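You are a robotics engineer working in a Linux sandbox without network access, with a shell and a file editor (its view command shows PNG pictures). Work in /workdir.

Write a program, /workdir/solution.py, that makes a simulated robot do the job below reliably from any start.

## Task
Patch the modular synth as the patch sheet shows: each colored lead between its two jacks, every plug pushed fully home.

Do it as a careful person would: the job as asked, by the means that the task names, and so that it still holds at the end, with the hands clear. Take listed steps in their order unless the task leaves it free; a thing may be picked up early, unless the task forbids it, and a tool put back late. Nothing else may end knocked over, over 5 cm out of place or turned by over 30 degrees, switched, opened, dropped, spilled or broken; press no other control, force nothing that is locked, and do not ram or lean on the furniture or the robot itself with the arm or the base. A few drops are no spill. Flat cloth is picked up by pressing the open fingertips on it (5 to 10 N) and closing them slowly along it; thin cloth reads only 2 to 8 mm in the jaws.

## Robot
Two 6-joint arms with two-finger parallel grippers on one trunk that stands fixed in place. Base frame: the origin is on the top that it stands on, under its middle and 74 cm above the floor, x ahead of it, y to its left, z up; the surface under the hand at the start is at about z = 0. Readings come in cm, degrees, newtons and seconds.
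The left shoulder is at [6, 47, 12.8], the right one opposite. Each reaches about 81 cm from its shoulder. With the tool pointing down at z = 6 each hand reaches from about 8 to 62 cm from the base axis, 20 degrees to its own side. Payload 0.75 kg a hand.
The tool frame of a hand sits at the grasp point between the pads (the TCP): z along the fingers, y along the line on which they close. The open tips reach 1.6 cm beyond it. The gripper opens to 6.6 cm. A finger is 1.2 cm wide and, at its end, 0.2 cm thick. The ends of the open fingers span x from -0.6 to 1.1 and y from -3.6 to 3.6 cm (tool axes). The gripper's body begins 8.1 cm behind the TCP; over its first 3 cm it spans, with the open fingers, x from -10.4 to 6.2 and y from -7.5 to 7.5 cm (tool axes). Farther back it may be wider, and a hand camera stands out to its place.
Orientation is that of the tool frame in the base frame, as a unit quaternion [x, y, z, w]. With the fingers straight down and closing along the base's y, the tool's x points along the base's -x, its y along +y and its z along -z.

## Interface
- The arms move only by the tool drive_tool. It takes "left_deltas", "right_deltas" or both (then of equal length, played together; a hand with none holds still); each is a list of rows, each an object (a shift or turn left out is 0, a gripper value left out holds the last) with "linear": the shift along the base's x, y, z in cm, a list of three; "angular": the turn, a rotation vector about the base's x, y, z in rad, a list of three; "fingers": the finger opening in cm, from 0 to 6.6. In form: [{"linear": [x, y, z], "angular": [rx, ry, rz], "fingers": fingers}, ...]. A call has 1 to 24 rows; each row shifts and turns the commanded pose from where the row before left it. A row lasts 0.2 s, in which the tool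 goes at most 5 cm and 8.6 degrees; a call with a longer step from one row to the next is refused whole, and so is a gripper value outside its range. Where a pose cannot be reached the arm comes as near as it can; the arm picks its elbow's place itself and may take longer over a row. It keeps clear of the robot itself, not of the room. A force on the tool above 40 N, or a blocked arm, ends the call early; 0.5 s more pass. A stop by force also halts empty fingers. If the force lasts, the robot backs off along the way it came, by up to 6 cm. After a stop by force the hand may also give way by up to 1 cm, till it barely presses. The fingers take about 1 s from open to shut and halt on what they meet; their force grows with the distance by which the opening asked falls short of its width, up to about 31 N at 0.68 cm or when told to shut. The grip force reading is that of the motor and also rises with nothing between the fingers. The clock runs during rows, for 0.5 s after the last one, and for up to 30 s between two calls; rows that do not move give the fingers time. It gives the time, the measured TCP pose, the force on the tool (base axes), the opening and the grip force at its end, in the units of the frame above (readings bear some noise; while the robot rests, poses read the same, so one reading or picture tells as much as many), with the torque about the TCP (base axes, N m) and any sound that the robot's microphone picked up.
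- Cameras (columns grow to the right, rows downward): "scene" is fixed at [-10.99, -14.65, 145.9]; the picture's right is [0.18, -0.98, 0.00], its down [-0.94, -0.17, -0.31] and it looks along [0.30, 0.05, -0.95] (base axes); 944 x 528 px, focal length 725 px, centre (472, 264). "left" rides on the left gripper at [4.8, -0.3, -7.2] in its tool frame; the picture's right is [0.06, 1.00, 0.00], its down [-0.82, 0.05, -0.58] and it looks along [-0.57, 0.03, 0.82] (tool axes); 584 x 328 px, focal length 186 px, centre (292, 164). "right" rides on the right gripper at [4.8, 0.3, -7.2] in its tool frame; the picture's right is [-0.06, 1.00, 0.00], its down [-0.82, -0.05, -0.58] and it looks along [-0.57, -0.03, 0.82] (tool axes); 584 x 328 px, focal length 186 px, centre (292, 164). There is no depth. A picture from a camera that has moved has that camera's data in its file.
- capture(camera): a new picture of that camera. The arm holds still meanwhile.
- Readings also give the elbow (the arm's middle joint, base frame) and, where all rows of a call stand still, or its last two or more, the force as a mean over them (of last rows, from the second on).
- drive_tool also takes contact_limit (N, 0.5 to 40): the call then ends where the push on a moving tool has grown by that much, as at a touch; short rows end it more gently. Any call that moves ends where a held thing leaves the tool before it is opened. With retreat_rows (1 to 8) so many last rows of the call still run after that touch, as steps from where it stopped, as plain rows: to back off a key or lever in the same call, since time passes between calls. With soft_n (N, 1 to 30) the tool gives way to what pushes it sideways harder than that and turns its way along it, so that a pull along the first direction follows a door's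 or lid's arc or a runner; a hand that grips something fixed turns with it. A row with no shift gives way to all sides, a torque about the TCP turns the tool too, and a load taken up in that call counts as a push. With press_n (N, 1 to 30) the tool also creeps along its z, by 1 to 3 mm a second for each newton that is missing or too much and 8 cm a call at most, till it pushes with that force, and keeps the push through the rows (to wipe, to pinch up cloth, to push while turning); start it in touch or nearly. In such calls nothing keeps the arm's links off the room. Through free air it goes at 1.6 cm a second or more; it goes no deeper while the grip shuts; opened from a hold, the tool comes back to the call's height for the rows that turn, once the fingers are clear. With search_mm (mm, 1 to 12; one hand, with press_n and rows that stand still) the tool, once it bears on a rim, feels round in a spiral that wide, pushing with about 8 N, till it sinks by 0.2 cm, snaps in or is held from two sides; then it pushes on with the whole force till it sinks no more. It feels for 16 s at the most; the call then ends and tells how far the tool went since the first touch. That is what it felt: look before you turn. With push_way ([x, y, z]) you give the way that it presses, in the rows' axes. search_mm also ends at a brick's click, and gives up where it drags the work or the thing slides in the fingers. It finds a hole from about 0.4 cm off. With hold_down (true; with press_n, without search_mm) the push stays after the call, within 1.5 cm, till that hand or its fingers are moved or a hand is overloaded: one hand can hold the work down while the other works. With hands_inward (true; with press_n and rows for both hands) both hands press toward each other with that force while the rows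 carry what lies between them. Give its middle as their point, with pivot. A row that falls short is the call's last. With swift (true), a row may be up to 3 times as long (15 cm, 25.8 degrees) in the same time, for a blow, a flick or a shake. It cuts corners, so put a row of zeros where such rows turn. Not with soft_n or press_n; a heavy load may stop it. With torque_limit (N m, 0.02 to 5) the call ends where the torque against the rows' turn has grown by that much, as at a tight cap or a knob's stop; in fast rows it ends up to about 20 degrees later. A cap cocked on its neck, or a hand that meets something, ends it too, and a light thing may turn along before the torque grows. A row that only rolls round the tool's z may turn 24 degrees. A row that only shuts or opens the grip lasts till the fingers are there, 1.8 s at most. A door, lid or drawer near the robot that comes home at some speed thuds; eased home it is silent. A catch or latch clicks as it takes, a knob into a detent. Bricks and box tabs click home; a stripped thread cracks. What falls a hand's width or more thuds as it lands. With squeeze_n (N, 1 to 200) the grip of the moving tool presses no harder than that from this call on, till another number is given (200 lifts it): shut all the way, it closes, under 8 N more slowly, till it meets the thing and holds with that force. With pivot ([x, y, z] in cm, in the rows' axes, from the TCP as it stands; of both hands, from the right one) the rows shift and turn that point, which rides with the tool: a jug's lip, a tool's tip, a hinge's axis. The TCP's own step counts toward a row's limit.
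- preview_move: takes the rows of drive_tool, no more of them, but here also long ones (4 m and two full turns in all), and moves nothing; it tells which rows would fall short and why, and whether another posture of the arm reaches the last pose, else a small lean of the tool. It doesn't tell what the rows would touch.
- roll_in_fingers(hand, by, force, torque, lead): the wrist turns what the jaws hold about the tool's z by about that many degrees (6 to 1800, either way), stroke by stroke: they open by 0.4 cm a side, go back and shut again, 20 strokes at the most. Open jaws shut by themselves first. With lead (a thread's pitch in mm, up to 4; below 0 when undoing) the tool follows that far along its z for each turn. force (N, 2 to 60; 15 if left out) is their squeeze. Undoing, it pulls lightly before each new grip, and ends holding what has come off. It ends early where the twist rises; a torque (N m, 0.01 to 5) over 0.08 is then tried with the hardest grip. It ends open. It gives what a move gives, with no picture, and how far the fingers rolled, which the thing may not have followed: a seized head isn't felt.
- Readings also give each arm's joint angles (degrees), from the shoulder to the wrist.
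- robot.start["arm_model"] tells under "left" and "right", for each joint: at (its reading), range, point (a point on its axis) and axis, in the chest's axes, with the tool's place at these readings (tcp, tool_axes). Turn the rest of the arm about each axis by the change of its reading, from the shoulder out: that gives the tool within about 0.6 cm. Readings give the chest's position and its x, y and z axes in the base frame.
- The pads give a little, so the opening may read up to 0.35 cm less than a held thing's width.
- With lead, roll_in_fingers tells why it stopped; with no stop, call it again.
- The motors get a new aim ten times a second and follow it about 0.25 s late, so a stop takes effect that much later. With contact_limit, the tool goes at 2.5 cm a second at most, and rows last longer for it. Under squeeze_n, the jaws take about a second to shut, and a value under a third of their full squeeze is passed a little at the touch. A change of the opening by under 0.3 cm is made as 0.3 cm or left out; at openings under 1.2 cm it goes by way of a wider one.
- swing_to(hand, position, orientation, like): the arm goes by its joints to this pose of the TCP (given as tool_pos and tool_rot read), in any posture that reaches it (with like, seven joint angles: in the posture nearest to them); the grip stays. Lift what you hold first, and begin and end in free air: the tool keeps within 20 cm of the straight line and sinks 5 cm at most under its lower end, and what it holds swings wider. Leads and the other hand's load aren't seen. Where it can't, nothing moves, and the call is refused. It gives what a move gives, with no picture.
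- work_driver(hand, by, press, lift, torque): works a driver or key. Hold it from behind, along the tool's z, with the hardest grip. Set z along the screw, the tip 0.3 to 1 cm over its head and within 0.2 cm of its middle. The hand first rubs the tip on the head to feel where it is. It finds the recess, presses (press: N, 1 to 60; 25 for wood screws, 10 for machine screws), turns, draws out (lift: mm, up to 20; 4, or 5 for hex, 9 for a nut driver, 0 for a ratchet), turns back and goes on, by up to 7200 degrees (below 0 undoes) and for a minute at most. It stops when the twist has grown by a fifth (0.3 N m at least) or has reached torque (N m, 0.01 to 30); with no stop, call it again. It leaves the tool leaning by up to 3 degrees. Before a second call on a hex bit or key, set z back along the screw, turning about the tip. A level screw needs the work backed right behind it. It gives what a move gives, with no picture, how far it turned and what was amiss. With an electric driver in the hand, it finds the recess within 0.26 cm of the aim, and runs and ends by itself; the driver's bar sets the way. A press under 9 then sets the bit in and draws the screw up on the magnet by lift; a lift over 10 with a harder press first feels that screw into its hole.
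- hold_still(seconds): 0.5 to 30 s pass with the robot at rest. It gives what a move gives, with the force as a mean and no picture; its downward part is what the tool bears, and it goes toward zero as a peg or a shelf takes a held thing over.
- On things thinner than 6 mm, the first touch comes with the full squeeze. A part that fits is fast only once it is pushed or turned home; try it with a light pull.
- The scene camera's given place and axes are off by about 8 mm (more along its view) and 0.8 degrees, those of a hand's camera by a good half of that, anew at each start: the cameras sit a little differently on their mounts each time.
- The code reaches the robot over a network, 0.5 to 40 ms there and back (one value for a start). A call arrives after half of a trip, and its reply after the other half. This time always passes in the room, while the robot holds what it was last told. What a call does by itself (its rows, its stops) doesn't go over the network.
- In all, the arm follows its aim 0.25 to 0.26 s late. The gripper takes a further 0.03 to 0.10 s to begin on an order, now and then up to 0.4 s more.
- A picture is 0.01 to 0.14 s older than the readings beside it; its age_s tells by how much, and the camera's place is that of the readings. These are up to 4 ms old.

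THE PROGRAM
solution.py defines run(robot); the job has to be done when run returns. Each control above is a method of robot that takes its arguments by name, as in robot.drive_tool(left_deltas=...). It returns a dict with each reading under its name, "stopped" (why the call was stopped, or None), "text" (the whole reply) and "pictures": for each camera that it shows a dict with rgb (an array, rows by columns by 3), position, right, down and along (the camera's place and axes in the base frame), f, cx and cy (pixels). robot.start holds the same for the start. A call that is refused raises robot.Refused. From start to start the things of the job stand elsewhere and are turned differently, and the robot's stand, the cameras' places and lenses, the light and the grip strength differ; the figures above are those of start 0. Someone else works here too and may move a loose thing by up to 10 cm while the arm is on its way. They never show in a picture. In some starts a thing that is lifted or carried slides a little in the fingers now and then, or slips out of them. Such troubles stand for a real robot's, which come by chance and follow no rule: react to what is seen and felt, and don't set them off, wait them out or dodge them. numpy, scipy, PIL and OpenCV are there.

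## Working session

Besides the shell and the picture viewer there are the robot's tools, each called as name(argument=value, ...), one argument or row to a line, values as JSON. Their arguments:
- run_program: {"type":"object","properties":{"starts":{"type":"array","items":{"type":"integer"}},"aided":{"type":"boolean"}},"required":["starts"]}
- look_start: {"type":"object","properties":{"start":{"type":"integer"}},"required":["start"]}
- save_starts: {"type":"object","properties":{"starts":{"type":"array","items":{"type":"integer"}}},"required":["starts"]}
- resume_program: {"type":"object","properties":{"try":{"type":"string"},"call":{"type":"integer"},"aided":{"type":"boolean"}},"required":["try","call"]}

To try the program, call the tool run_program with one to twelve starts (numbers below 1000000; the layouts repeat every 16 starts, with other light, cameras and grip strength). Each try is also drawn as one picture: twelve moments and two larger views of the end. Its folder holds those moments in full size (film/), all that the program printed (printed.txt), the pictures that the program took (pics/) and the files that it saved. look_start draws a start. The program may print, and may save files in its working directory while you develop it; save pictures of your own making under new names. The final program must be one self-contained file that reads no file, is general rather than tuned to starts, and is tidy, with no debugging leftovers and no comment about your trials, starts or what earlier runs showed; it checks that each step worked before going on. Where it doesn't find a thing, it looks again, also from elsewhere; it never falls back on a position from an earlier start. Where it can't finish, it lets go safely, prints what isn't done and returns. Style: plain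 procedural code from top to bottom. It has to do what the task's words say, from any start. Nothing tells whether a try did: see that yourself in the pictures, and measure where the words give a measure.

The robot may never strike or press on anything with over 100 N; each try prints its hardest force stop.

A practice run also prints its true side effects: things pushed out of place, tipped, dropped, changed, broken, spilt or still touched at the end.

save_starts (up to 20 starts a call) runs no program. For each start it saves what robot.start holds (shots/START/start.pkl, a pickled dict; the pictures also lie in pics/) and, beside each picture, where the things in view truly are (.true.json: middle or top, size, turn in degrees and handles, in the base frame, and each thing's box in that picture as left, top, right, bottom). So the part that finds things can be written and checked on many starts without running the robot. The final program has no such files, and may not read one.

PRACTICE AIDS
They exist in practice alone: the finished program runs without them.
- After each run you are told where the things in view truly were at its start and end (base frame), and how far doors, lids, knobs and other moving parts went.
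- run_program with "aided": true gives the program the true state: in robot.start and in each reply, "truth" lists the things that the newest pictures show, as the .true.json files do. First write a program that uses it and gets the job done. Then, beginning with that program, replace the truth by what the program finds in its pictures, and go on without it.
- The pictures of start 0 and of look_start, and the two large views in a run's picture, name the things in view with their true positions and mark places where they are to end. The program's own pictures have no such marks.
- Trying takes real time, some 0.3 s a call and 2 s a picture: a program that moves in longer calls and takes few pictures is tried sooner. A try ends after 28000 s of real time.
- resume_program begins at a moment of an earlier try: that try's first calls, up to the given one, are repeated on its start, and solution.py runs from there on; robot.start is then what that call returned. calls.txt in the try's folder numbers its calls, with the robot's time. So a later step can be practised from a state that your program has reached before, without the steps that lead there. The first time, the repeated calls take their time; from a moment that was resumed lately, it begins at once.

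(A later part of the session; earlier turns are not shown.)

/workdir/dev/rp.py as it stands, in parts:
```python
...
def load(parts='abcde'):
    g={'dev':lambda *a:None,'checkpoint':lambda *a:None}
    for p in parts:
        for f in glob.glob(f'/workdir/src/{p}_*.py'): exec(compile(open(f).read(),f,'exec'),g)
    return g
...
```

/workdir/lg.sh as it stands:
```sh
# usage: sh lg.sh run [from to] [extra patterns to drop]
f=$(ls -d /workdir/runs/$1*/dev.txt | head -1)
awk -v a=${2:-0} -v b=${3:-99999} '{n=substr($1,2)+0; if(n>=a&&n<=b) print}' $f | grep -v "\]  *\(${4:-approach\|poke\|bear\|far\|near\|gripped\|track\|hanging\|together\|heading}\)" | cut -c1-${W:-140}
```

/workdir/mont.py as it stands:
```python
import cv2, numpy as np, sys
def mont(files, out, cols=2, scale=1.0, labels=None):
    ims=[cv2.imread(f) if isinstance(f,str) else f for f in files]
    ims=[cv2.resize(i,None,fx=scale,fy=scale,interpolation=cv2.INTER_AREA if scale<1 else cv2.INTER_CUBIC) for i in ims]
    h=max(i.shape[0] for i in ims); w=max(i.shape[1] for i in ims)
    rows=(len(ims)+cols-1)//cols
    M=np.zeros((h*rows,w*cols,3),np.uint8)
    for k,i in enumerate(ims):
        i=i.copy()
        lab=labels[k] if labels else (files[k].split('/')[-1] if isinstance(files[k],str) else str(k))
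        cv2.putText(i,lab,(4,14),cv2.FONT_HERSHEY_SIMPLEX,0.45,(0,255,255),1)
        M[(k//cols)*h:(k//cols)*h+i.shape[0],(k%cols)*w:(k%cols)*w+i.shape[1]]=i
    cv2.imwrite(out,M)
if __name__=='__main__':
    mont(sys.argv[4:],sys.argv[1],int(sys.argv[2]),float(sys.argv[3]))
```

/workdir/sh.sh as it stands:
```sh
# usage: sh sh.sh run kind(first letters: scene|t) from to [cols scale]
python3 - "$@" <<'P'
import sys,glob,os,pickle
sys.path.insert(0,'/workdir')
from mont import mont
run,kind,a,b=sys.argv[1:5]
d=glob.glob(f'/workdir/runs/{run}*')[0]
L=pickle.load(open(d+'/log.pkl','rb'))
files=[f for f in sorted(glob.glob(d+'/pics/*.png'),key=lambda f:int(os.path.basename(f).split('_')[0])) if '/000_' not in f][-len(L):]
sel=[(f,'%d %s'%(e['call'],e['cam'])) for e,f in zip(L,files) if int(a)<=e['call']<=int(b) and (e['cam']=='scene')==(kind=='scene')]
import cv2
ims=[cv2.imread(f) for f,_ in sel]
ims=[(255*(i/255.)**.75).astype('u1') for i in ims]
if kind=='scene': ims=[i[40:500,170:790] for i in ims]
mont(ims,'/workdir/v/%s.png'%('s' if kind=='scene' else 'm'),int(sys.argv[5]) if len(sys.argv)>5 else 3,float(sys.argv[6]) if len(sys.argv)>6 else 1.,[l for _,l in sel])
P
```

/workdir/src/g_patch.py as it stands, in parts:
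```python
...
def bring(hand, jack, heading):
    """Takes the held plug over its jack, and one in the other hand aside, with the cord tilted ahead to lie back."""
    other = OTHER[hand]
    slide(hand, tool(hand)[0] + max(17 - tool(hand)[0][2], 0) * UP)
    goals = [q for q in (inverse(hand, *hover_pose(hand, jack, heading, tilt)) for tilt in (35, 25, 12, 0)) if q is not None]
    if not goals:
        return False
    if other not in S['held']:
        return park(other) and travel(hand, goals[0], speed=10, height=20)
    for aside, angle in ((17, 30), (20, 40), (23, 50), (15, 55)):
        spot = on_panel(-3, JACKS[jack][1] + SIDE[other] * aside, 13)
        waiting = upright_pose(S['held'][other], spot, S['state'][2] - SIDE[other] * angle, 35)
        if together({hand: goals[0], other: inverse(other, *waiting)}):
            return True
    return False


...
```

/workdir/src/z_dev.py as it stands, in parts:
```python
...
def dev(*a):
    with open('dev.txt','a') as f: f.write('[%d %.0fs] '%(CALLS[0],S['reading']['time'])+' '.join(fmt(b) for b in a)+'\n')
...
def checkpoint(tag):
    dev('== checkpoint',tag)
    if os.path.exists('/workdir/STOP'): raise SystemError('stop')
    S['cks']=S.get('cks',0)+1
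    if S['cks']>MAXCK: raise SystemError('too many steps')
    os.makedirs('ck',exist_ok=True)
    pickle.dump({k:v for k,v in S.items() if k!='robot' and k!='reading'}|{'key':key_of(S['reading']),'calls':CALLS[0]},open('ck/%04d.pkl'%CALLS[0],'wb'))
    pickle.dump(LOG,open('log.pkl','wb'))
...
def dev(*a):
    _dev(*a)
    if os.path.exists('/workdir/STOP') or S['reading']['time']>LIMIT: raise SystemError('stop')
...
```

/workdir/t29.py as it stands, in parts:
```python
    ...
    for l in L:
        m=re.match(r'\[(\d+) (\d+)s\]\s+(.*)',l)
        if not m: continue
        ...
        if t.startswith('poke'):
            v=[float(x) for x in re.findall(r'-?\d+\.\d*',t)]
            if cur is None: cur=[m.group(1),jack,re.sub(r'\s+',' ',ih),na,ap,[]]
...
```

run_program(
  starts=[2,3,4,15],
  aided=true,
)

```text
start 2: the program crashed; ended at 2355 s after 1420 calls; force stops 2, the hardest at 50 N; side effects: none; picture: runs/026_start2/film.png
truly, at the start (base frame, cm): yellow patch lead middle [39.9, 25.9, 0.4]; yellow plug middle [37.8, 38.7, 0.7], turned -180.0 degrees; yellow plug middle [41.9, 38.7, 0.7], turned -180.0 degrees; green patch lead middle [36.3, -54.1, 0.6]; green plug middle [23.3, -53.2, 0.7], turned -103.0 degrees; green plug middle [24.2, -49.0, 0.7], turned -107.0 degrees; red patch lead middle [37.1, -37.3, 0.6]; red plug middle [24.4, -40.0, 0.7], turned -88.0 degrees; red plug middle [24.2, -35.6, 0.7], turned -92.0 degrees; blue patch lead middle [15.7, 29.7, 0.6]; blue plug middle [21.6, 41.3, 0.7], turned 143.0 degrees; blue plug middle [25.1, 38.7, 0.7], turned 139.0 degrees; orange patch lead middle [44.6, 28.6, 0.8]; orange plug middle [47.3, 41.4, 0.7], turned 157.0 degrees; orange plug middle [51.2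, 39.8, 0.7], turned 155.0 degrees; modular synth middle [31.7, -10.1, 3.8], turned -88.0 degrees
truly, at the end (base frame, cm): yellow patch lead middle [16.7, -26.8, 1.8]; yellow plug middle [16.1, -34.1, 0.7], turned 100.0 degrees; yellow plug middle [13.9, -32.4, 0.7], turned 91.0 degrees; green patch lead middle [36.3, -54.1, 0.6]; green plug middle [23.3, -53.2, 0.7], turned -103.0 degrees; green plug middle [24.2, -49.0, 0.7], turned -107.0 degrees; red patch lead middle [25.5, -31.7, 5.7]; red plug middle [17.1, -31.7, 1.9], turned 177.0 degrees; red plug middle [18.0, -25.7, 2.1], turned -96.0 degrees; blue patch lead middle [15.6, -30.7, 1.1]; blue plug middle [12.5, -26.0, 0.7], turned -54.0 degrees; blue plug middle [20.1, -23.9, 0.7], turned -102.0 degrees; orange patch lead middle [45.1, 28.4, 0.6]; orange plug middle [47.4, 41.2, 0.7], turned 158.0 degrees; orange plug middle [51.3, 39.8, 0.7], turned 155.0 degrees; modular synth middle [31.7, -10.1, 3.8], turned -88.0 degrees
Traceback (most recent call last):
  File "solution.py", line 1523, in run
    try: _run(robot)
         ~~~~^^^^^^^
  File "solution.py", line 1469, in run
    if patch_lead(colour, patch[colour]): S['done'].append(colour)
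       ~~~~~~~~~~^^^^^^^^^^^^^^^^^^^^^^^
  File "solution.py", line 1405, in patch_lead
    if S['reading']['time'] < PATIENCE and advance(colour, pair):
                                           ~~~~~~~^^^^^^^^^^^^^^
  File "solution.py", line 1385, in advance
    checkpoint('%s %s %s' % (colour, held, vacant))
    ~~~~~~~~~~^^^^^^^^^^^^^^^^^^^^^^^^^^^^^^^^^^^^^
  File "solution.py", line 1507, in checkpoint
    if S['cks']>MAXCK: raise SystemError('too many steps')
                       ^^^^^^^^^^^^^^^^^^^^^^^^^^^^^^^^^^^
SystemError: too many steps

start 3: the program ran to its end; ended at 1108 s after 854 calls; force stops 0; side effects: none; picture: runs/026_start3/film.png
truly, at the start (base frame, cm): yellow patch lead middle [39.2, 40.9, 0.7]; yellow plug middle [37.8, 53.7, 0.7], turned 180.0 degrees; yellow plug middle [41.9, 53.7, 0.7], turned 178.0 degrees; green patch lead middle [36.8, -37.5, 0.6]; green plug middle [23.8, -38.0, 0.7], turned -97.0 degrees; green plug middle [24.3, -33.7, 0.7], turned -101.0 degrees; red patch lead middle [38.4, -26.7, 0.6]; red plug middle [25.3, -26.9, 0.7], turned -99.0 degrees; red plug middle [25.9, -22.6, 0.7], turned -103.0 degrees; blue patch lead middle [30.5, 41.2, 0.6]; blue plug middle [27.8, 54.0, 0.7], turned -177.0 degrees; blue plug middle [32.1, 54.2, 0.7], turned 179.0 degrees; orange patch lead middle [41.5, 40.4, 0.7]; orange plug middle [46.2, 52.6, 0.7], turned 147.0 degrees; orange plug middle [49.8, 50.4, 0.7], turned 148.0 degrees; modular synth middle [33.5, 8.1, 3.8], turned -86.0 degrees
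truly, at the end (base frame, cm): yellow patch lead middle [37.8, 18.7, 14.9]; yellow plug middle [31.7, 16.7, 6.3], turned -10.0 degrees; yellow plug middle [31.5, 20.2, 6.3], turned -19.0 degrees; green patch lead middle [32.2, 12.0, 14.9]; green plug middle [28.1, 0.7, 6.3], turned -3.0 degrees; green plug middle [26.8, 21.7, 6.3], turned -63.0 degrees; red patch lead middle [37.7, 12.8, 15.7]; red plug middle [32.2, 9.7, 6.3], turned -34.0 degrees; red plug middle [31.9, 13.2, 6.3], turned -40.0 degrees; blue patch lead middle [39.2, 0.9, 14.2]; blue plug middle [33.1, -4.2, 6.3], turned -23.0 degrees; blue plug middle [32.4, 6.3, 6.3], turned -58.0 degrees; orange patch lead middle [36.6, -4.8, 14.8]; orange plug middle [28.6, -6.3, 6.3], turned -20.0 degrees; orange plug middle [32.7, 1.0, 6.3], turned -70.0 degrees
Not done: the blue lead is not seen to be home in FILTER OUT and AMP IN.
Not done: the yellow lead is not seen to be home in SEQ PITCH and OSC PITCH.
Not done: the orange lead is not seen to be home in ENV OUT and AMP LEVEL.

start 4: the program crashed; ended at 2400 s after 1734 calls; force stops 1, the hardest at 40 N; side effects: none; picture: runs/026_start4/film.png
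truly, at the start (base frame, cm): yellow patch lead middle [40.2, 35.9, 0.6]; yellow plug middle [38.0, 48.7, 0.7], turned 180.0 degrees; yellow plug middle [42.4, 48.8, 0.7], turned 176.0 degrees; green patch lead middle [36.7, -37.8, 1.1]; green plug middle [25.6, -44.4, 0.7], turned -66.0 degrees; green plug middle [24.0, -40.7, 0.7], turned -67.0 degrees; red patch lead middle [36.4, -35.6, 1.1]; red plug middle [23.4, -35.4, 0.7], turned -100.0 degrees; red plug middle [24.1, -31.4, 0.7], turned -100.0 degrees; blue patch lead middle [26.8, 36.7, 0.6]; blue plug middle [25.4, 49.6, 0.7], turned 177.0 degrees; blue plug middle [29.8, 49.4, 0.7], turned 173.0 degrees; orange patch lead middle [49.0, 33.9, 0.6]; orange plug middle [47.5, 46.8, 0.7], turned 177.0 degrees; orange plug middle [51.8, 46.6, 0.7], turned 173.0 degrees; modular synth middle [30.3, 6.1, 3.8], turned -94.0 degrees
truly, at the end (base frame, cm): yellow patch lead middle [33.6, 21.8, 11.4]; yellow plug middle [29.7, 14.9, 6.3], turned -12.0 degrees; yellow plug middle [29.9, 18.4, 6.3], turned 46.0 degrees; green patch lead middle [28.3, 9.8, 10.1]; green plug middle [24.1, -0.5, 6.3], turned 179.0 degrees; green plug middle [25.4, 20.5, 6.3], turned 178.0 degrees; red patch lead middle [22.3, 21.4, 6.9]; red plug middle [28.2, 18.6, 7.8], turned 70.0 degrees; red plug middle [18.2, 25.1, 0.7], turned 139.0 degrees; blue patch lead middle [33.5, 1.7, 15.9]; blue plug middle [28.3, -6.0, 6.3], turned -31.0 degrees; blue plug middle [29.0, 4.4, 6.3], turned -65.0 degrees; orange patch lead middle [22.2, -1.4, 9.0]; orange plug middle [28.7, -0.8, 6.3], turned 131.0 degrees; orange plug middle [23.6, -7.5, 6.3], turned -51.0 degrees; yellow mailer left inner wall middle [34.2, 56.4, -9.6],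 turned to 0.0 degrees (shut 90.0, open 0.0)
truly, parts that move: yellow mailer left inner wall turns from 90 (shut) to 0 (open) degrees: 0 at the start, 0 to 0 on the way, 0 at the end
Traceback (most recent call last):
  File "solution.py", line 1523, in run
    try: _run(robot)
         ~~~~^^^^^^^
  File "solution.py", line 1469, in run
    if patch_lead(colour, patch[colour]): S['done'].append(colour)
       ~~~~~~~~~~^^^^^^^^^^^^^^^^^^^^^^^
  File "solution.py", line 1405, in patch_lead
    if S['reading']['time'] < PATIENCE and advance(colour, pair):
                                           ~~~~~~~^^^^^^^^^^^^^^
  File "solution.py", line 1396, in advance
    any(pick(hand, plug) for hand, plug in search(colour))
    ~~~^^^^^^^^^^^^^^^^^^^^^^^^^^^^^^^^^^^^^^^^^^^^^^^^^^^
  File "solution.py", line 1396, in <genexpr>
    any(pick(hand, plug) for hand, plug in search(colour))
                                           ~~~~~~^^^^^^^^
  File "solution.py", line 1033, in search
    dev('search', colour, viewer, target, [(c, h, p[0]) for c, h, p in options])
    ~~~^^^^^^^^^^^^^^^^^^^^^^^^^^^^^^^^^^^^^^^^^^^^^^^^^^^^^^^^^^^^^^^^^^^^^^^^^
  File "solution.py", line 1528, in dev
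    if os.path.exists('/workdir/STOP') or S['reading']['time']>LIMIT: raise SystemError('stop')
                                                                      ^^^^^^^^^^^^^^^^^^^^^^^^^
SystemError: stop

start 15: the program crashed; ended at 2405 s after 1624 calls; force stops 0; side effects: none; picture: runs/026_start15/film.png
truly, at the start (base frame, cm): yellow patch lead middle [40.2, 25.9, 0.6]; yellow plug middle [38.0, 38.7, 0.7], turned 180.0 degrees; yellow plug middle [42.4, 38.8, 0.7], turned 176.0 degrees; green patch lead middle [36.8, -51.1, 0.6]; green plug middle [23.8, -53.0, 0.7], turned -91.0 degrees; green plug middle [24.0, -49.0, 0.7], turned -92.0 degrees; red patch lead middle [35.5, -44.2, 0.4]; red plug middle [23.2, -39.9, 0.7], turned -120.0 degrees; red plug middle [25.5, -35.8, 0.7], turned -126.0 degrees; blue patch lead middle [27.1, 26.1, 0.6]; blue plug middle [28.5, 39.1, 0.7], turned 165.0 degrees; blue plug middle [32.7, 38.0, 0.7], turned 160.0 degrees; orange patch lead middle [50.4, 27.2, 0.6]; orange plug middle [47.1, 39.8, 0.7], turned -175.0 degrees; orange plug middle [51.5, 40.2, 0.7], turned -179.0 degrees; modular synth middle [31.5, -11.5, 3.8], turned -76.0 degrees
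truly, at the end (base frame, cm): yellow patch lead middle [33.7, -0.7, 15.2]; yellow plug middle [28.2, -3.3, 6.3], turned -30.0 degrees; yellow plug middle [27.3, 0.1, 6.3], turned -33.0 degrees; green patch lead middle [22.8, -26.9, 5.7]; green plug middle [22.1, -38.4, 1.1], turned 13.0 degrees; green plug middle [11.0, -27.3, 0.7], turned -71.0 degrees; red patch lead middle [26.0, -38.3, 1.2]; red plug middle [18.6, -37.7, 0.7], turned 143.0 degrees; red plug middle [24.1, -25.4, 0.7], turned -166.0 degrees; blue patch lead middle [38.4, -18.2, 10.0]; blue plug middle [33.4, -23.7, 6.3], turned -38.0 degrees; blue plug middle [30.8, -13.5, 6.3], turned -53.0 degrees; orange patch lead middle [20.3, 9.9, 3.4]; orange plug middle [14.9, 4.8, 2.3], turned -47.0 degrees; orange plug middle [10.9, 7.8, 1.5], turned 16.0 degrees; modular synth middle [31.5, -11.5, 3.8], turned -76.0 degrees
truly, parts that move: yellow mailer tuck flap turns from 90 (shut) to 0 (open) degrees: -0 at the start, -0 to -0 on the way, -0 at the end
Traceback (most recent call last):
  File "solution.py", line 1523, in run
    try: _run(robot)
         ~~~~^^^^^^^
  File "solution.py", line 1469, in run
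    if patch_lead(colour, patch[colour]): S['done'].append(colour)
       ~~~~~~~~~~^^^^^^^^^^^^^^^^^^^^^^^
  File "solution.py", line 1405, in patch_lead
    if S['reading']['time'] < PATIENCE and advance(colour, pair):
                                           ~~~~~~~^^^^^^^^^^^^^^
  File "solution.py", line 1396, in advance
    any(pick(hand, plug) for hand, plug in search(colour))
    ~~~^^^^^^^^^^^^^^^^^^^^^^^^^^^^^^^^^^^^^^^^^^^^^^^^^^^
  File "solution.py", line 1396, in <genexpr>
    any(pick(hand, plug) for hand, plug in search(colour))
                                           ~~~~~~^^^^^^^^
  File "solution.py", line 1033, in search
    dev('search', colour, viewer, target, [(c, h, p[0]) for c, h, p in options])
    ~~~^^^^^^^^^^^^^^^^^^^^^^^^^^^^^^^^^^^^^^^^^^^^^^^^^^^^^^^^^^^^^^^^^^^^^^^^^
  File "solution.py", line 1528, in dev
    if os.path.exists('/workdir/STOP') or S['reading']['time']>LIMIT: raise SystemError('stop')
                                                                      ^^^^^^^^^^^^^^^^^^^^^^^^^
SystemError: stop
```

```bash
cd /workdir; cat > sm.py <<'E'
import sys,re,glob
# compact story of a run: python3 sm.py run [from to]
f=sorted(glob.glob(f'runs/{sys.argv[1]}*/dev.txt'))[0]
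lo,hi=(int(sys.argv[2]),int(sys.argv[3])) if len(sys.argv)>3 else (0,1e9)
line=''; last=None; pk=None
def nums(t): return [float(x) for x in re.findall(r'-?\d+\.\d*',t)]
for l in open(f):
    m=re.match(r'\[(\d+) (\d+)s\]\s+(.*)',l)
    if not m or not lo<=int(m.group(1))<=hi: continue
    t=m.group(3); w=t.split()
    if pk is not None and not t.startswith(('poke','>>')): line+=' IN' if pk<-.6 else ' miss'; pk=None
    if t.startswith('== checkpoint'):
        if line: print(line[:230])
        line='%s %ss %s'%(m.group(1),m.group(2),re.sub(r"[\[\]',]",'',t[14:].split('] [')[0]).replace('left','L').replace('right','R'))+' v%d:'%(t.split('] [')[-1].count("'")//2)
    elif w[0]=='search': line+=' srch%s%d'%(w[2][0].upper(),t.count('left')+t.count('right')-1)
    elif w[0]=='pick': line+=' pick'+w[1][0].upper()+('(none)' if t.endswith('None') else '')
    elif w[0] in('far','near') and nums(t)[-1]<.76: line+=' %s!%.2f'%(w[0],nums(t)[-1])
    elif t.startswith('in hand'): n=nums(t); line+=' [%s %.0f%s]'%(w[2][0].upper(),n[3],' z%.1f q%.1f'%(n[2],n[5]) if n[5]<.8 or abs(n[2]-1.1)>.65 else '')
    elif w[0]=='poke': pk=nums(t)[2]
    elif w[0]=='hanging': line+='h' if line.endswith('h') else ' h'
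    elif w[0]=='dangle': line+=' dangle'+('(none)' if 'None' in t else '')
    elif w[0]=='heading' and 'None' in t: line+=' noheading'
    elif w[0]=='together' and nums(t)[0]<.8: line+=' tog%.1f'%nums(t)[0]
    elif w[0]=='home': line+=' home:%s'%w[-1]
    elif w[0]=='laid': line+=' LAY'+w[2][0].upper()
    elif w[0]=='!!': line+=' '+' '.join(w[1:3]).upper()
    elif w[0]=='>>' and t!=">> ['heard: snap']": line+=' <'+('left-tool' if 'left the tool' in t else re.sub(r"[\[\]']",'',t[3:])[:50])+'>'
print(line[:230])
E
python3 sm.py 026_start2 | head -45
```

```text
34 48s blue  v2: srchL0 srchL1 pickL [L 36]
53 78s blue L v2: dangle hh pickR [R 35]
72 113s blue L R v2: [R 36] IN
104 147s blue L v1: [L 32] [L 26] LAYL
132 186s blue  v1: pickR [R 31]
144 198s blue R v2: dangle LAYR
155 230s blue  v2: srchR2 pickR [R 14]
171 253s blue R v2: dangle LAYR
182 285s blue  v2: srchR2 pickR [R 48]
200 311s blue R v2: dangle hh pickL far!0.66 LAYR
216 350s blue  v2: srchR2 pickR [R 35]
232 371s blue R v2: dangle LAYR
243 402s blue  v2: srchR2 pickR far!0.63 srchR1 pickR [R 36]
265 438s blue R v2: dangle LAYR
276 468s blue  v2: srchR3 pickR [R 37]
293 492s blue R v2: dangle LAYR
304 523s blue  v2: srchR1 pickR [R 41]
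321 547s blue R v2: dangle LAYR
332 578s blue  v2: srchR2 pickR <stopped in row 5 (right hand): the force on the to> pickR <left-tool> LOST RIGHT
351 605s blue  v2: srchR2 pickR [R 36]
365 622s blue R v2: dangle hh LAYR
383 667s blue  v2: srchR2 pickR [R 38]
399 687s blue R v2: dangle LAYR
410 719s blue  v2: srchR2 pickR LOST RIGHT
428 741s yellow  v2: srchL2 pickL [L 37]
444 763s yellow L v2: dangle hhhhh pickR [R 36]
470 808s yellow L R v2: [R 38] miss [R 33] IN
523 864s yellow L v1: [L 32] [L 32] LAYL
551 904s yellow  v1: pickR [R 23]
562 916s yellow R v2: dangle LAYR
573 949s yellow  v2: srchR1 pickR [R 12]
589 969s yellow R v2: dangle h LAYR
603 1006s yellow  v2: srchR2 pickR [R 29]
620 1031s yellow R v2: dangle hhhh pickL(none) LAYR
638 1075s yellow  v2: srchR2 pickR [R 17 z1.4 q0.7]
655 1097s yellow R v2: dangle LAYR
666 1129s yellow  v2: srchR2 pickR [R 36]
682 1151s yellow R v2: dangle h LAYR
696 1188s yellow  v2: srchR2 pickR [R 32]
713 1212s yellow R v2: dangle hhhh pickL(none) LAYR
732 1256s yellow  v2: srchR2 pickR <stopped in row 1 (right hand): the force on the to> LOST RIGHT
745 1277s yellow  v2: srchR2 pickR [R 36]
759 1296s yellow R v2: dangle h LAYR
773 1332s yellow  v2: srchR3 pickR [R 34 z1.2 q0.7]
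789 1353s yellow R v2: dangle h LAYR
```

```bash
cd /workdir; python3 sm.py 026_start4; echo; python3 sm.py 026_start15
```

```text
36 52s blue  v2: srchL0 srchL2 pickL [L 35]
55 80s blue L v2: dangle hhh pickR [R 34]
78 119s blue L R v2: [R 36] miss [R 33] IN
135 176s blue L v1: [L 31] IN
165 209s blue  v0: home:0.02 home:0.08
203 252s yellow  v2: srchL2 pickL [L 35]
218 274s yellow L v2: dangle hhhh pickR [R 38]
243 316s yellow L R v2: [R 39] IN
292 366s yellow L v1: [L 34] miss [L 33] miss [L 30] miss [L 30] [L 31] LAYL
378 462s yellow  v1: pickR pickR pickR srchL0 srchL0 srchL0 srchL0 srchL0 srchL0 srchR0 srchL0 srchR0 srchL0 srchL0 srchR0 srchR0 srchR0 srchR0 srchR0 srchR0
463 577s yellow  v1: pickR [R 41]
475 591s yellow R v2: dangle hh LAYR
491 632s yellow  v2: srchR4 pickR [R 37]
507 653s yellow R v2: dangle hh pickL [L 35]
525 685s yellow R L v2: tog0.4 [L 32] IN
557 719s yellow R v1: [R 36] IN
602 766s yellow  v0: home:0.09 home:0.13
638 808s red  v2: srchR2 pickR [R 37]
655 827s red R v2: dangle h LAYR
667 860s red  v2: srchR4 pickR [R 31]
683 882s red R v2: dangle hhh pickL(none) LAYR
697 918s red  v2: srchR1 pickR [R 17]
712 938s red R v2: dangle hhhh pickL pickL [L 34]
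738 983s red R L v2: LAYR
742 994s red L v2: dangle hh LAYL
758 1036s red  v2: srchL1 pickL [L 14]
775 1058s red L v2: dangle hh LAYL
792 1099s red  v2: srchL3 pickL [L 27]
807 1119s red L v2: dangle hh LAYL
824 1163s red  v2: srchL2 pickL [L -2]
840 1185s red L v2: dangle hhh LAYL
860 1231s red  v2: srchL1 pickL [L 29]
876 1253s red L v2: dangle hhh pickR [R 51]
897 1293s red L R v2: [R 51] IN [R 49] IN
987 1385s red L v1: [L 26] [L 25] LAYL
1015 1427s red  v1: pickR far!0.55 srchL0 srchL0 srchL0 srchL0 srchL0 srchL1 pickL far!0.73 srchR0 srchL0 srchR1 pickR [R 48]
1071 1507s red R v1: [R 63] <stopped in row 10 (right hand): the force on the t> LAYR
1086 1523s red  v1: pickR far!0.00 srchL0 <stopped in row 19 (right hand): the arm was blocke> srchL0 srchL0 srchR0 srchR0 srchL2 pickL [L 35]
1124 1578s red L v1: [L 31] [L 32] LAYL
1151 1620s red  v1: pickR far!0.13 srchL1 pickL LOST LEFT
1171 1651s red  v1: pickR far!0.26 srchL1 pickL [L 41 z-0.4 q0.9] LAYL
1195 1699s orange  v2: srchL1 pickL [L 36]
1210 1716s orange L v2: dangle LAYL
1222 1750s orange  v2: srchL1 pickL [L 37]
1238 1771s orange L v2: dangle LAYL
1249 1802s orange  v2: srchL1 pickL [L 36]
1264 1822s orange L v2: dangle LAYL
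1274 1852s orange  v2: srchL1 pickL [L 37]
1290 1874s orange L v2: dangle hhhh pickR [R 35]
1314 1913s orange L R v2: [R 36] IN
1353 1954s orange L v1: [L 36] IN
1383 1987s orange  v0: home:0.07 home:0.06
1418 2028s green  v2: srchR2 pickR [R 34]
1433 2047s green R v2: dangle hhhhhh pickL pickL [L 37]
1464 2099s green R L v2: [L 34] IN
1492 2130s green R v1: [R 34] miss [R 33] miss [R 33] miss [R 33] IN
1582 2222s green  v0: home:0.08 home:0.10
1620 2264s inspect v0:
1635 2284s blue  v0: home:None home:-0.03
1644 2299s blue  v1: pickL srchL0 srchL0 srchL0 srchL0 srchL0 srchL0 srchL0 srchL0 srchL0 srchR0 srchR0 srchR0 srchR0 srchR0 srchR0 srchR0 srchR0
1715 2379s blue  v1: pickL srchL0 srchL0 srchL0 srchL0

32 43s blue  v2: srchL0 srchL2 pickL [L 34]
51 70s blue L v2: dangle hhh pickR [R 40]
73 109s blue L R v2: [R 42] IN
106 144s blue L v1: [L 31] IN
156 196s blue  v0: home:0.07 home:0.07
193 238s yellow  v2: srchL2 pickL [L 36]
209 258s yellow L v2: dangle hhhh pickR [R 36]
233 301s yellow L R v2: [R 35] IN
261 332s yellow L v1: [L 34] IN
296 370s yellow  v0: home:0.13 home:0.10
330 409s red  v2: srchL0 srchL0 srchL1 pickL pickL pickL near!0.38 srchL0 srchL0 srchL0 srchL0 srchR0 srchL0 srchR2 pickR [R 36]
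396 511s red R v2: dangle hh pickL [L 16]
420 549s red R L v2: LAYL
423 558s red R v2: dangle hh pickL(none) LAYR
436 590s red  v2: srchR1 pickR [R 35]
453 614s red R v2: dangle hh pickL LAYR
468 652s red  v2: srchR2 pickR [R 15 z1.2 q0.8]
484 674s red R v2: dangle hh pickL(none) LAYR
497 709s red  v2: srchR2 pickR [R 15 z1.2 q0.7]
514 732s red R v2: dangle hh pickL LAYR
529 769s red  v2: srchR2 pickR [R 14 z1.1 q0.7]
545 790s red R v2: dangle hhhhhh pickL(none) LAYR
566 840s red  v2: srchR1 pickR [R 13 z1.3 q0.7]
583 862s red R v2: dangle hh pickL LAYR
598 900s red  v2: srchR1 pickR [R 15 z1.1 q0.7]
614 922s red R v2: dangle hh pickL(none) LAYR
627 958s red  v2: srchR1 pickR [R 16 z1.1 q0.7]
644 980s red R v2: dangle hhh pickL(none) LAYR
659 1020s red  v2: srchR1 pickR [R 14 z0.8 q0.7]
675 1041s red R v2: dangle hh pickL(none) LAYR
688 1076s red  v2: srchR1 pickR [R 15 z1.2 q0.7]
704 1098s red R v2: dangle hhh pickL(none) LAYR
719 1137s red  v2: srchR1 pickR [R 14 z1.2 q0.7]
735 1158s red R v2: dangle hh pickL(none) LAYR
748 1194s orange  v2: srchL1 pickL [L 37]
764 1214s orange L v2: dangle hhhhh pickR [R 36]
790 1261s orange L R v2: [R 36] IN
817 1290s orange L v1: [L 33] miss [L 32] miss [L 33] miss [L 32] miss [L 32] miss [L 35] miss [L 35] miss [L 34] miss [L 32] miss [L 33] miss [L 34] miss [L 34] miss LAYL
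1184 1643s orange  v1: pickR pickR [R 29]
1196 1657s orange R v2: dangle hh pickL(none) LAYR
1209 1694s orange  v2: srchR2 pickR LOST RIGHT
1223 1721s orange  v2: srchR3 pickR LOST RIGHT
1236 1747s orange  v2: srchR3 pickR [R 34]
1252 1770s orange R v2: dangle hhhh pickL pickL far!0.55 LAYR
1274 1824s orange  v2: srchR1 pickR [R 34]
1291 1847s orange R v2: dangle hhhhhh pickL LAYR
1315 1901s orange  v2: srchR2 pickR [R 39]
1331 1924s orange R v2: dangle hh pickL pickL pickL LAYR
1366 1979s orange  v2: srchR2 pickR LOST RIGHT
1380 2001s orange  v2: srchR1 pickR [R 31]
1395 2019s orange R v2: dangle hhhh pickL(none) LAYR
1413 2063s orange  v2: srchR2 pickR LOST RIGHT
1426 2083s orange  v2: srchR2 pickR [R 29]
1441 2101s orange R v2: dangle hhhh pickL pickL pickL [L 16]
1477 2155s orange R L v2: LAYL
1481 2165s orange R v2: dangle hhhhhhhh pickL pickL pickL [L 25]
1527 2232s orange R L v2: [L 28] <left-tool> LOST RIGHT
1545 2250s orange L v2: dangle hhhhhhhhhhhh pickR pickR LOST RIGHT LAYL
1589 2341s green  v2: srchR2 pickR [R 35]
1603 2357s green R v2: dangle hhh pickL(none) LAYR
1618 2395s green  v2: srchR1
```

```bash
cd /workdir; W=130 sh lg.sh 026_start2 104 132 'far'; sh sh.sh 026_start2 scene 50 470 4 .75; sh sh.sh 026_start2 t 104 132 4 .8
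```

```text
[104 147s] == checkpoint blue ['left'] ['FILTER OUT']
[104 147s] heading left FILTER OUT (1.50 -18.09 2.15)
[116 160s]    in hand left [0.01 0.03 1.13] 32.32 -0.00 1.00 1.22
[116 160s] heading left FILTER OUT (1.50 -18.09 2.29)
[127 171s]    in hand left [0.04 0.02 1.2 ] 25.51 -0.01 1.00 1.22
[129 179s] laid down left [16.62  1.41  7.25]
[132 186s] == checkpoint blue [] ['FILTER OUT']
[132 186s] pick right ([ 31.1  -22.46   7.4 ] [-0. -0. -1.]) (0.00 35 [-0.96 -0.29  0.  ])
```

View /workdir/v/s.png

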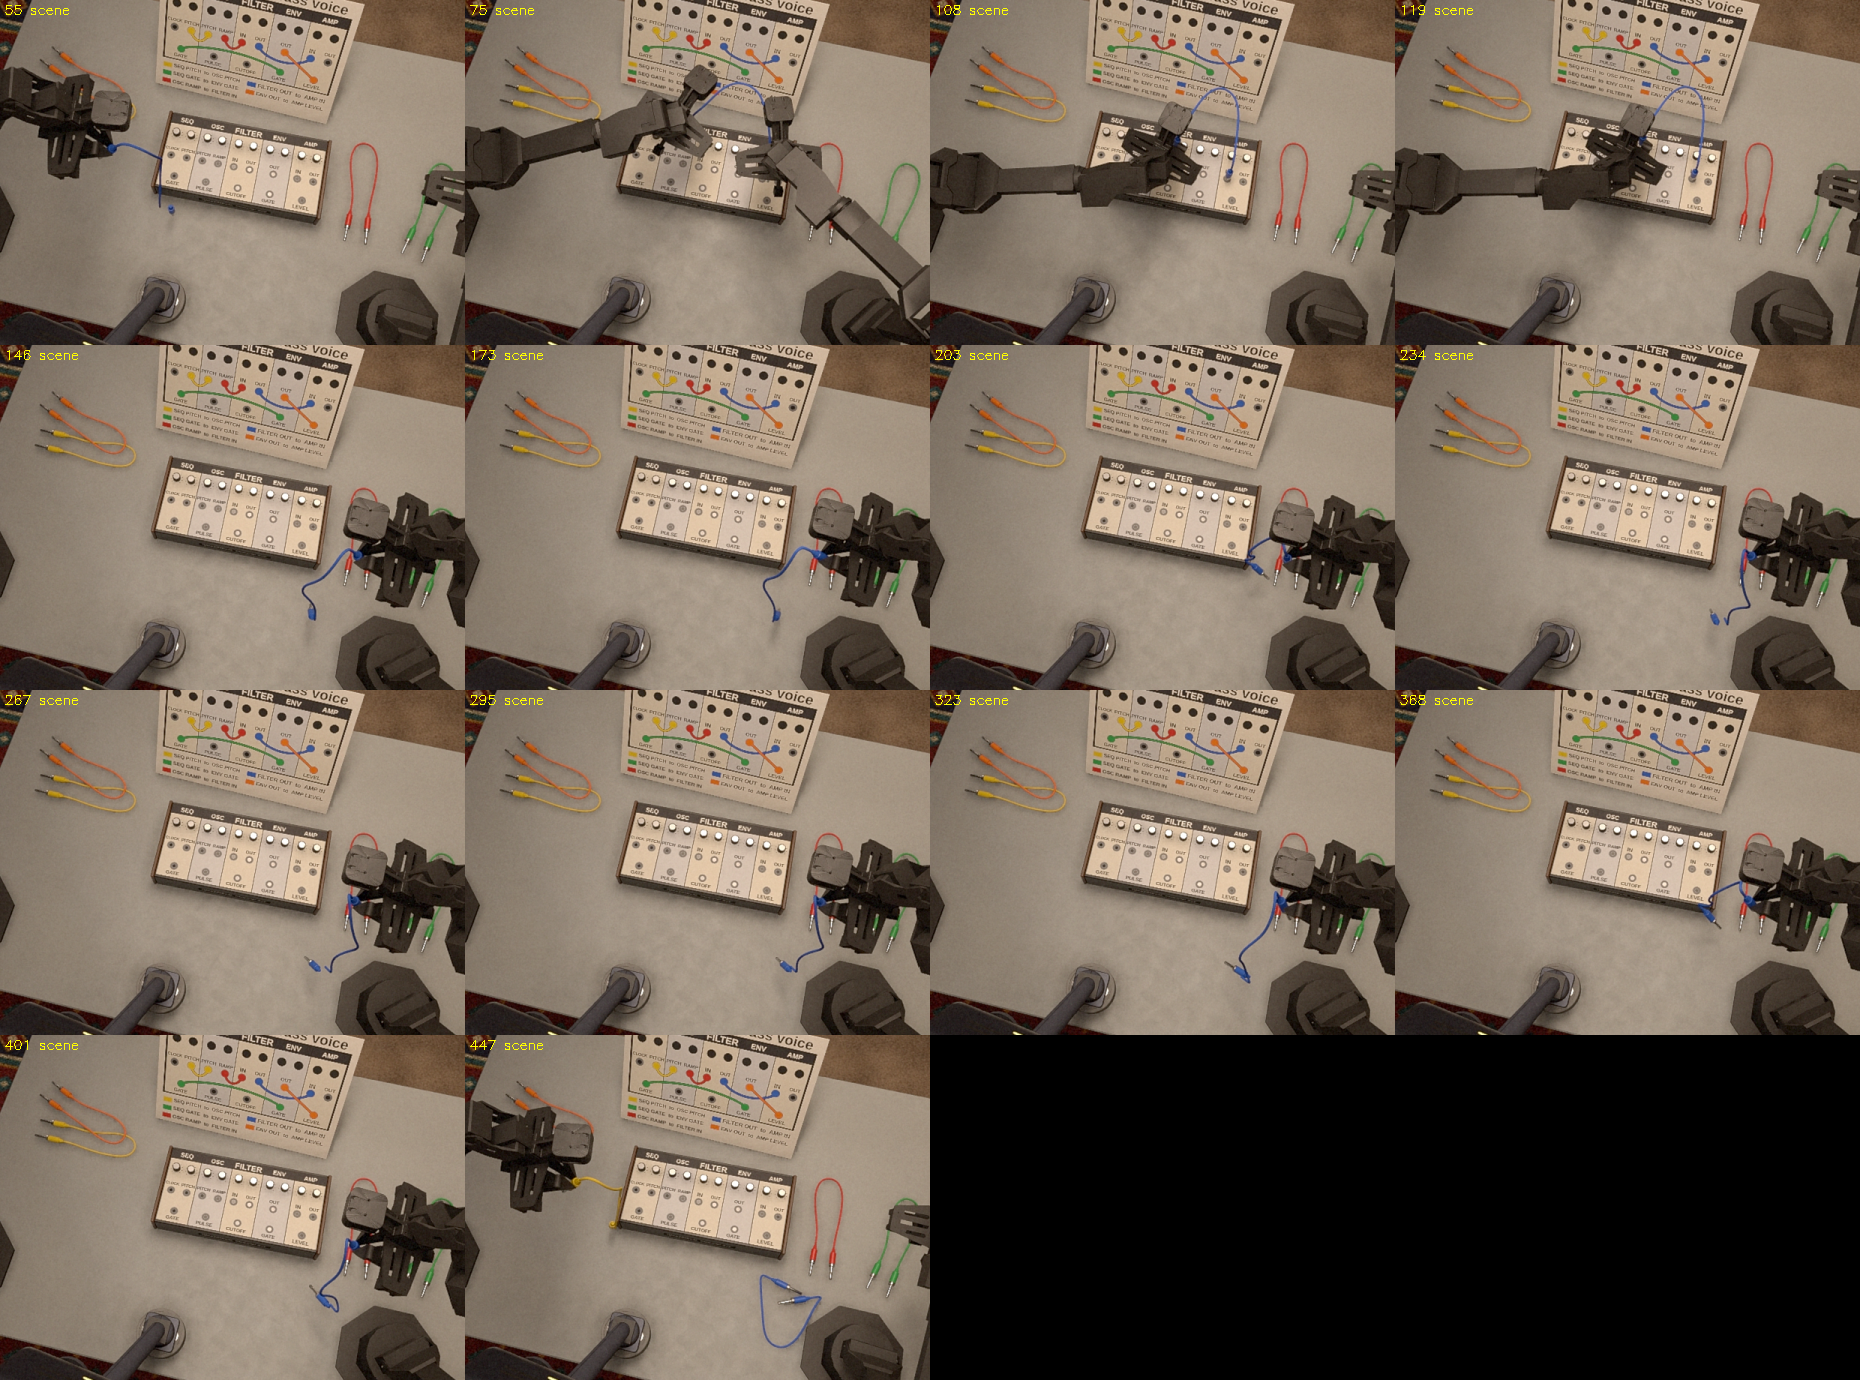

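View /workdir/v/m.png

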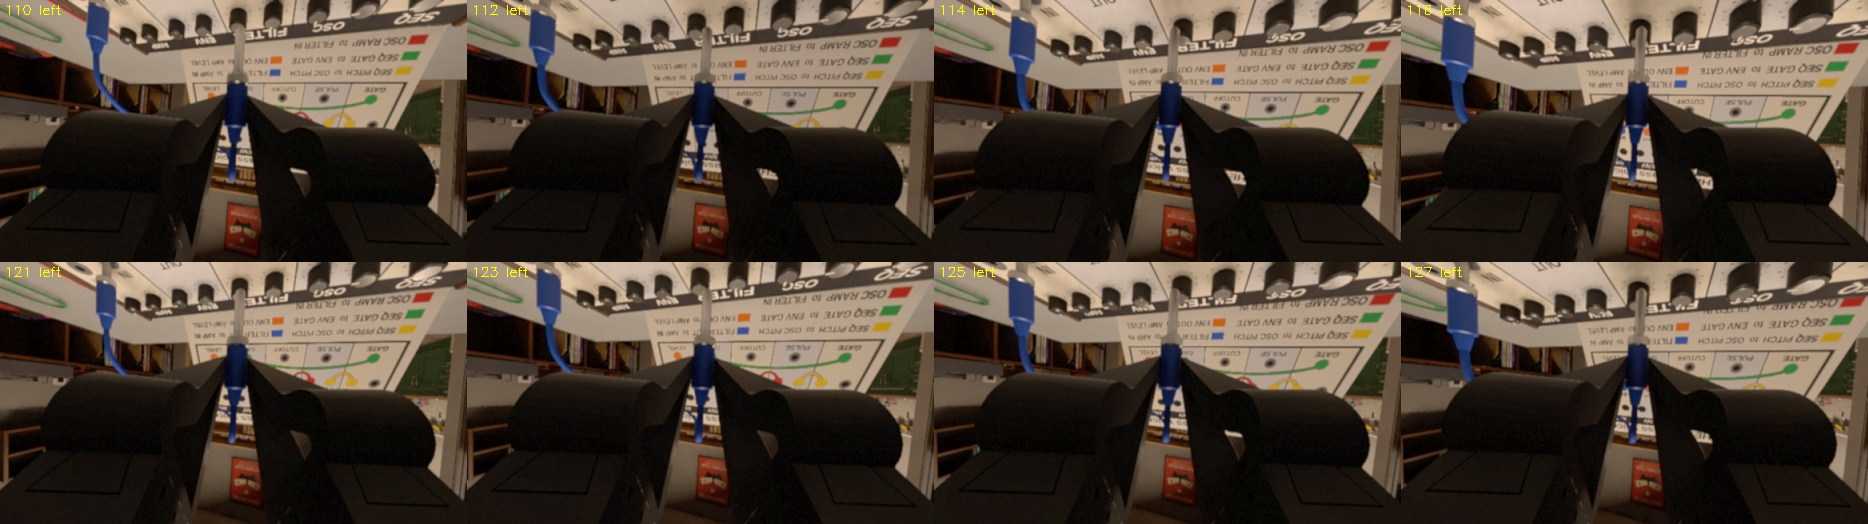

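```bash
cd /workdir; cat > sel.py <<'E'
# python3 sel.py cols scale run:call,call ...   (any camera) -> v/m.png
import sys,glob,os,pickle,cv2
from mont import mont
ims=[];labs=[]
for spec in sys.argv[3:]:
    run,calls=spec.split(':'); d=glob.glob(f'/workdir/runs/{run}*')[0]
    L=pickle.load(open(d+'/log.pkl','rb'))
    files=[f for f in sorted(glob.glob(d+'/pics/*.png'),key=lambda f:int(os.path.basename(f).split('_')[0])) if '/000_' not in f]
    files=files[:len(L)] if L[0]['call']<6 else files[-len(L):]
    for c in calls.split(','):
        a,b=(c.split('-')*2)[:2]
        sel=[(e,f) for e,f in zip(L,files) if int(a)<=e['call']<=int(b)] or [min(zip(L,files),key=lambda x:abs(x[0]['call']-int(a)))]
        for e,f in sel:
            i=(255*(cv2.imread(f)/255.)**.75).astype('u1')
            if e['cam']=='scene': i=i[110:438,190:774]
            ims.append(i); labs.append('%s %d %s'%(run[-7:],e['call'],e['cam']))
mont(ims,'/workdir/v/m.png',int(sys.argv[1]),float(sys.argv[2]),labs)
E
python3 sel.py 4 .8 026_start2:145-152,172-180 026_start4:656-664,1211-1219 026_start15:397-420; W=150 sh lg.sh 026_start15 396 436 'track'
```

```text
[396 511s]    in hand right [ 0.07 -0.05  0.96] 35.66 0.01 0.93 1.25
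[396 511s] == checkpoint red ['right'] ['OSC RAMP', 'FILTER IN']
[397 516s] dangle right [ 19.05 -29.11   5.  ]
[403 532s]    hanging ([ 21.15 -30.24   4.34] [-0.04  0.28 -0.96]) 1.27 [ 20.85 -34.99  40.2 ]
[405 536s]    hanging ([ 20.87 -29.51   4.84] [-0.01  0.22 -0.98]) 1.71 [ 20.83 -34.97  40.2 ]
[405 536s] pick left ([ 20.87 -29.51   4.84] [-0.01  0.22 -0.98]) (50.80 15 [-0.25  0.97  0.  ])
[407 538s]    far ([ 20.09 -28.49   5.68] [ 0.03  0.17 -0.99]) 1.00
[414 544s]    near ([ 20.03 -28.38   5.71] [ 0.04  0.12 -0.99]) 1.00
[416 546s]    gripped 1.25
[420 549s]    in hand left [ 0.26 -0.01  0.83] 16.28 -0.01 1.00 1.25
[420 549s] == checkpoint red ['right', 'left'] ['OSC RAMP', 'FILTER IN']
[420 549s] laid down left [ 20.07 -28.    13.48]
[423 558s] == checkpoint red ['right'] ['OSC RAMP', 'FILTER IN']
[424 559s] dangle right [ 19.05 -29.11   5.  ]
[430 575s]    hanging ([ 21.38 -30.35   4.34] [-0.05  0.31 -0.95]) 1.30 [ 20.22 -34.95  40.13]
[432 578s]    hanging ([ 21.36 -30.38   4.31] [-0.04  0.3  -0.95]) 1.26 [ 20.2  -34.93  40.13]
[432 578s] pick left ([ 21.36 -30.38   4.31] [-0.04  0.3  -0.95]) None
[433 583s] laid down right [ 22.3  -38.46   6.15]
[436 590s] == checkpoint red [] ['OSC RAMP', 'FILTER IN']
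```

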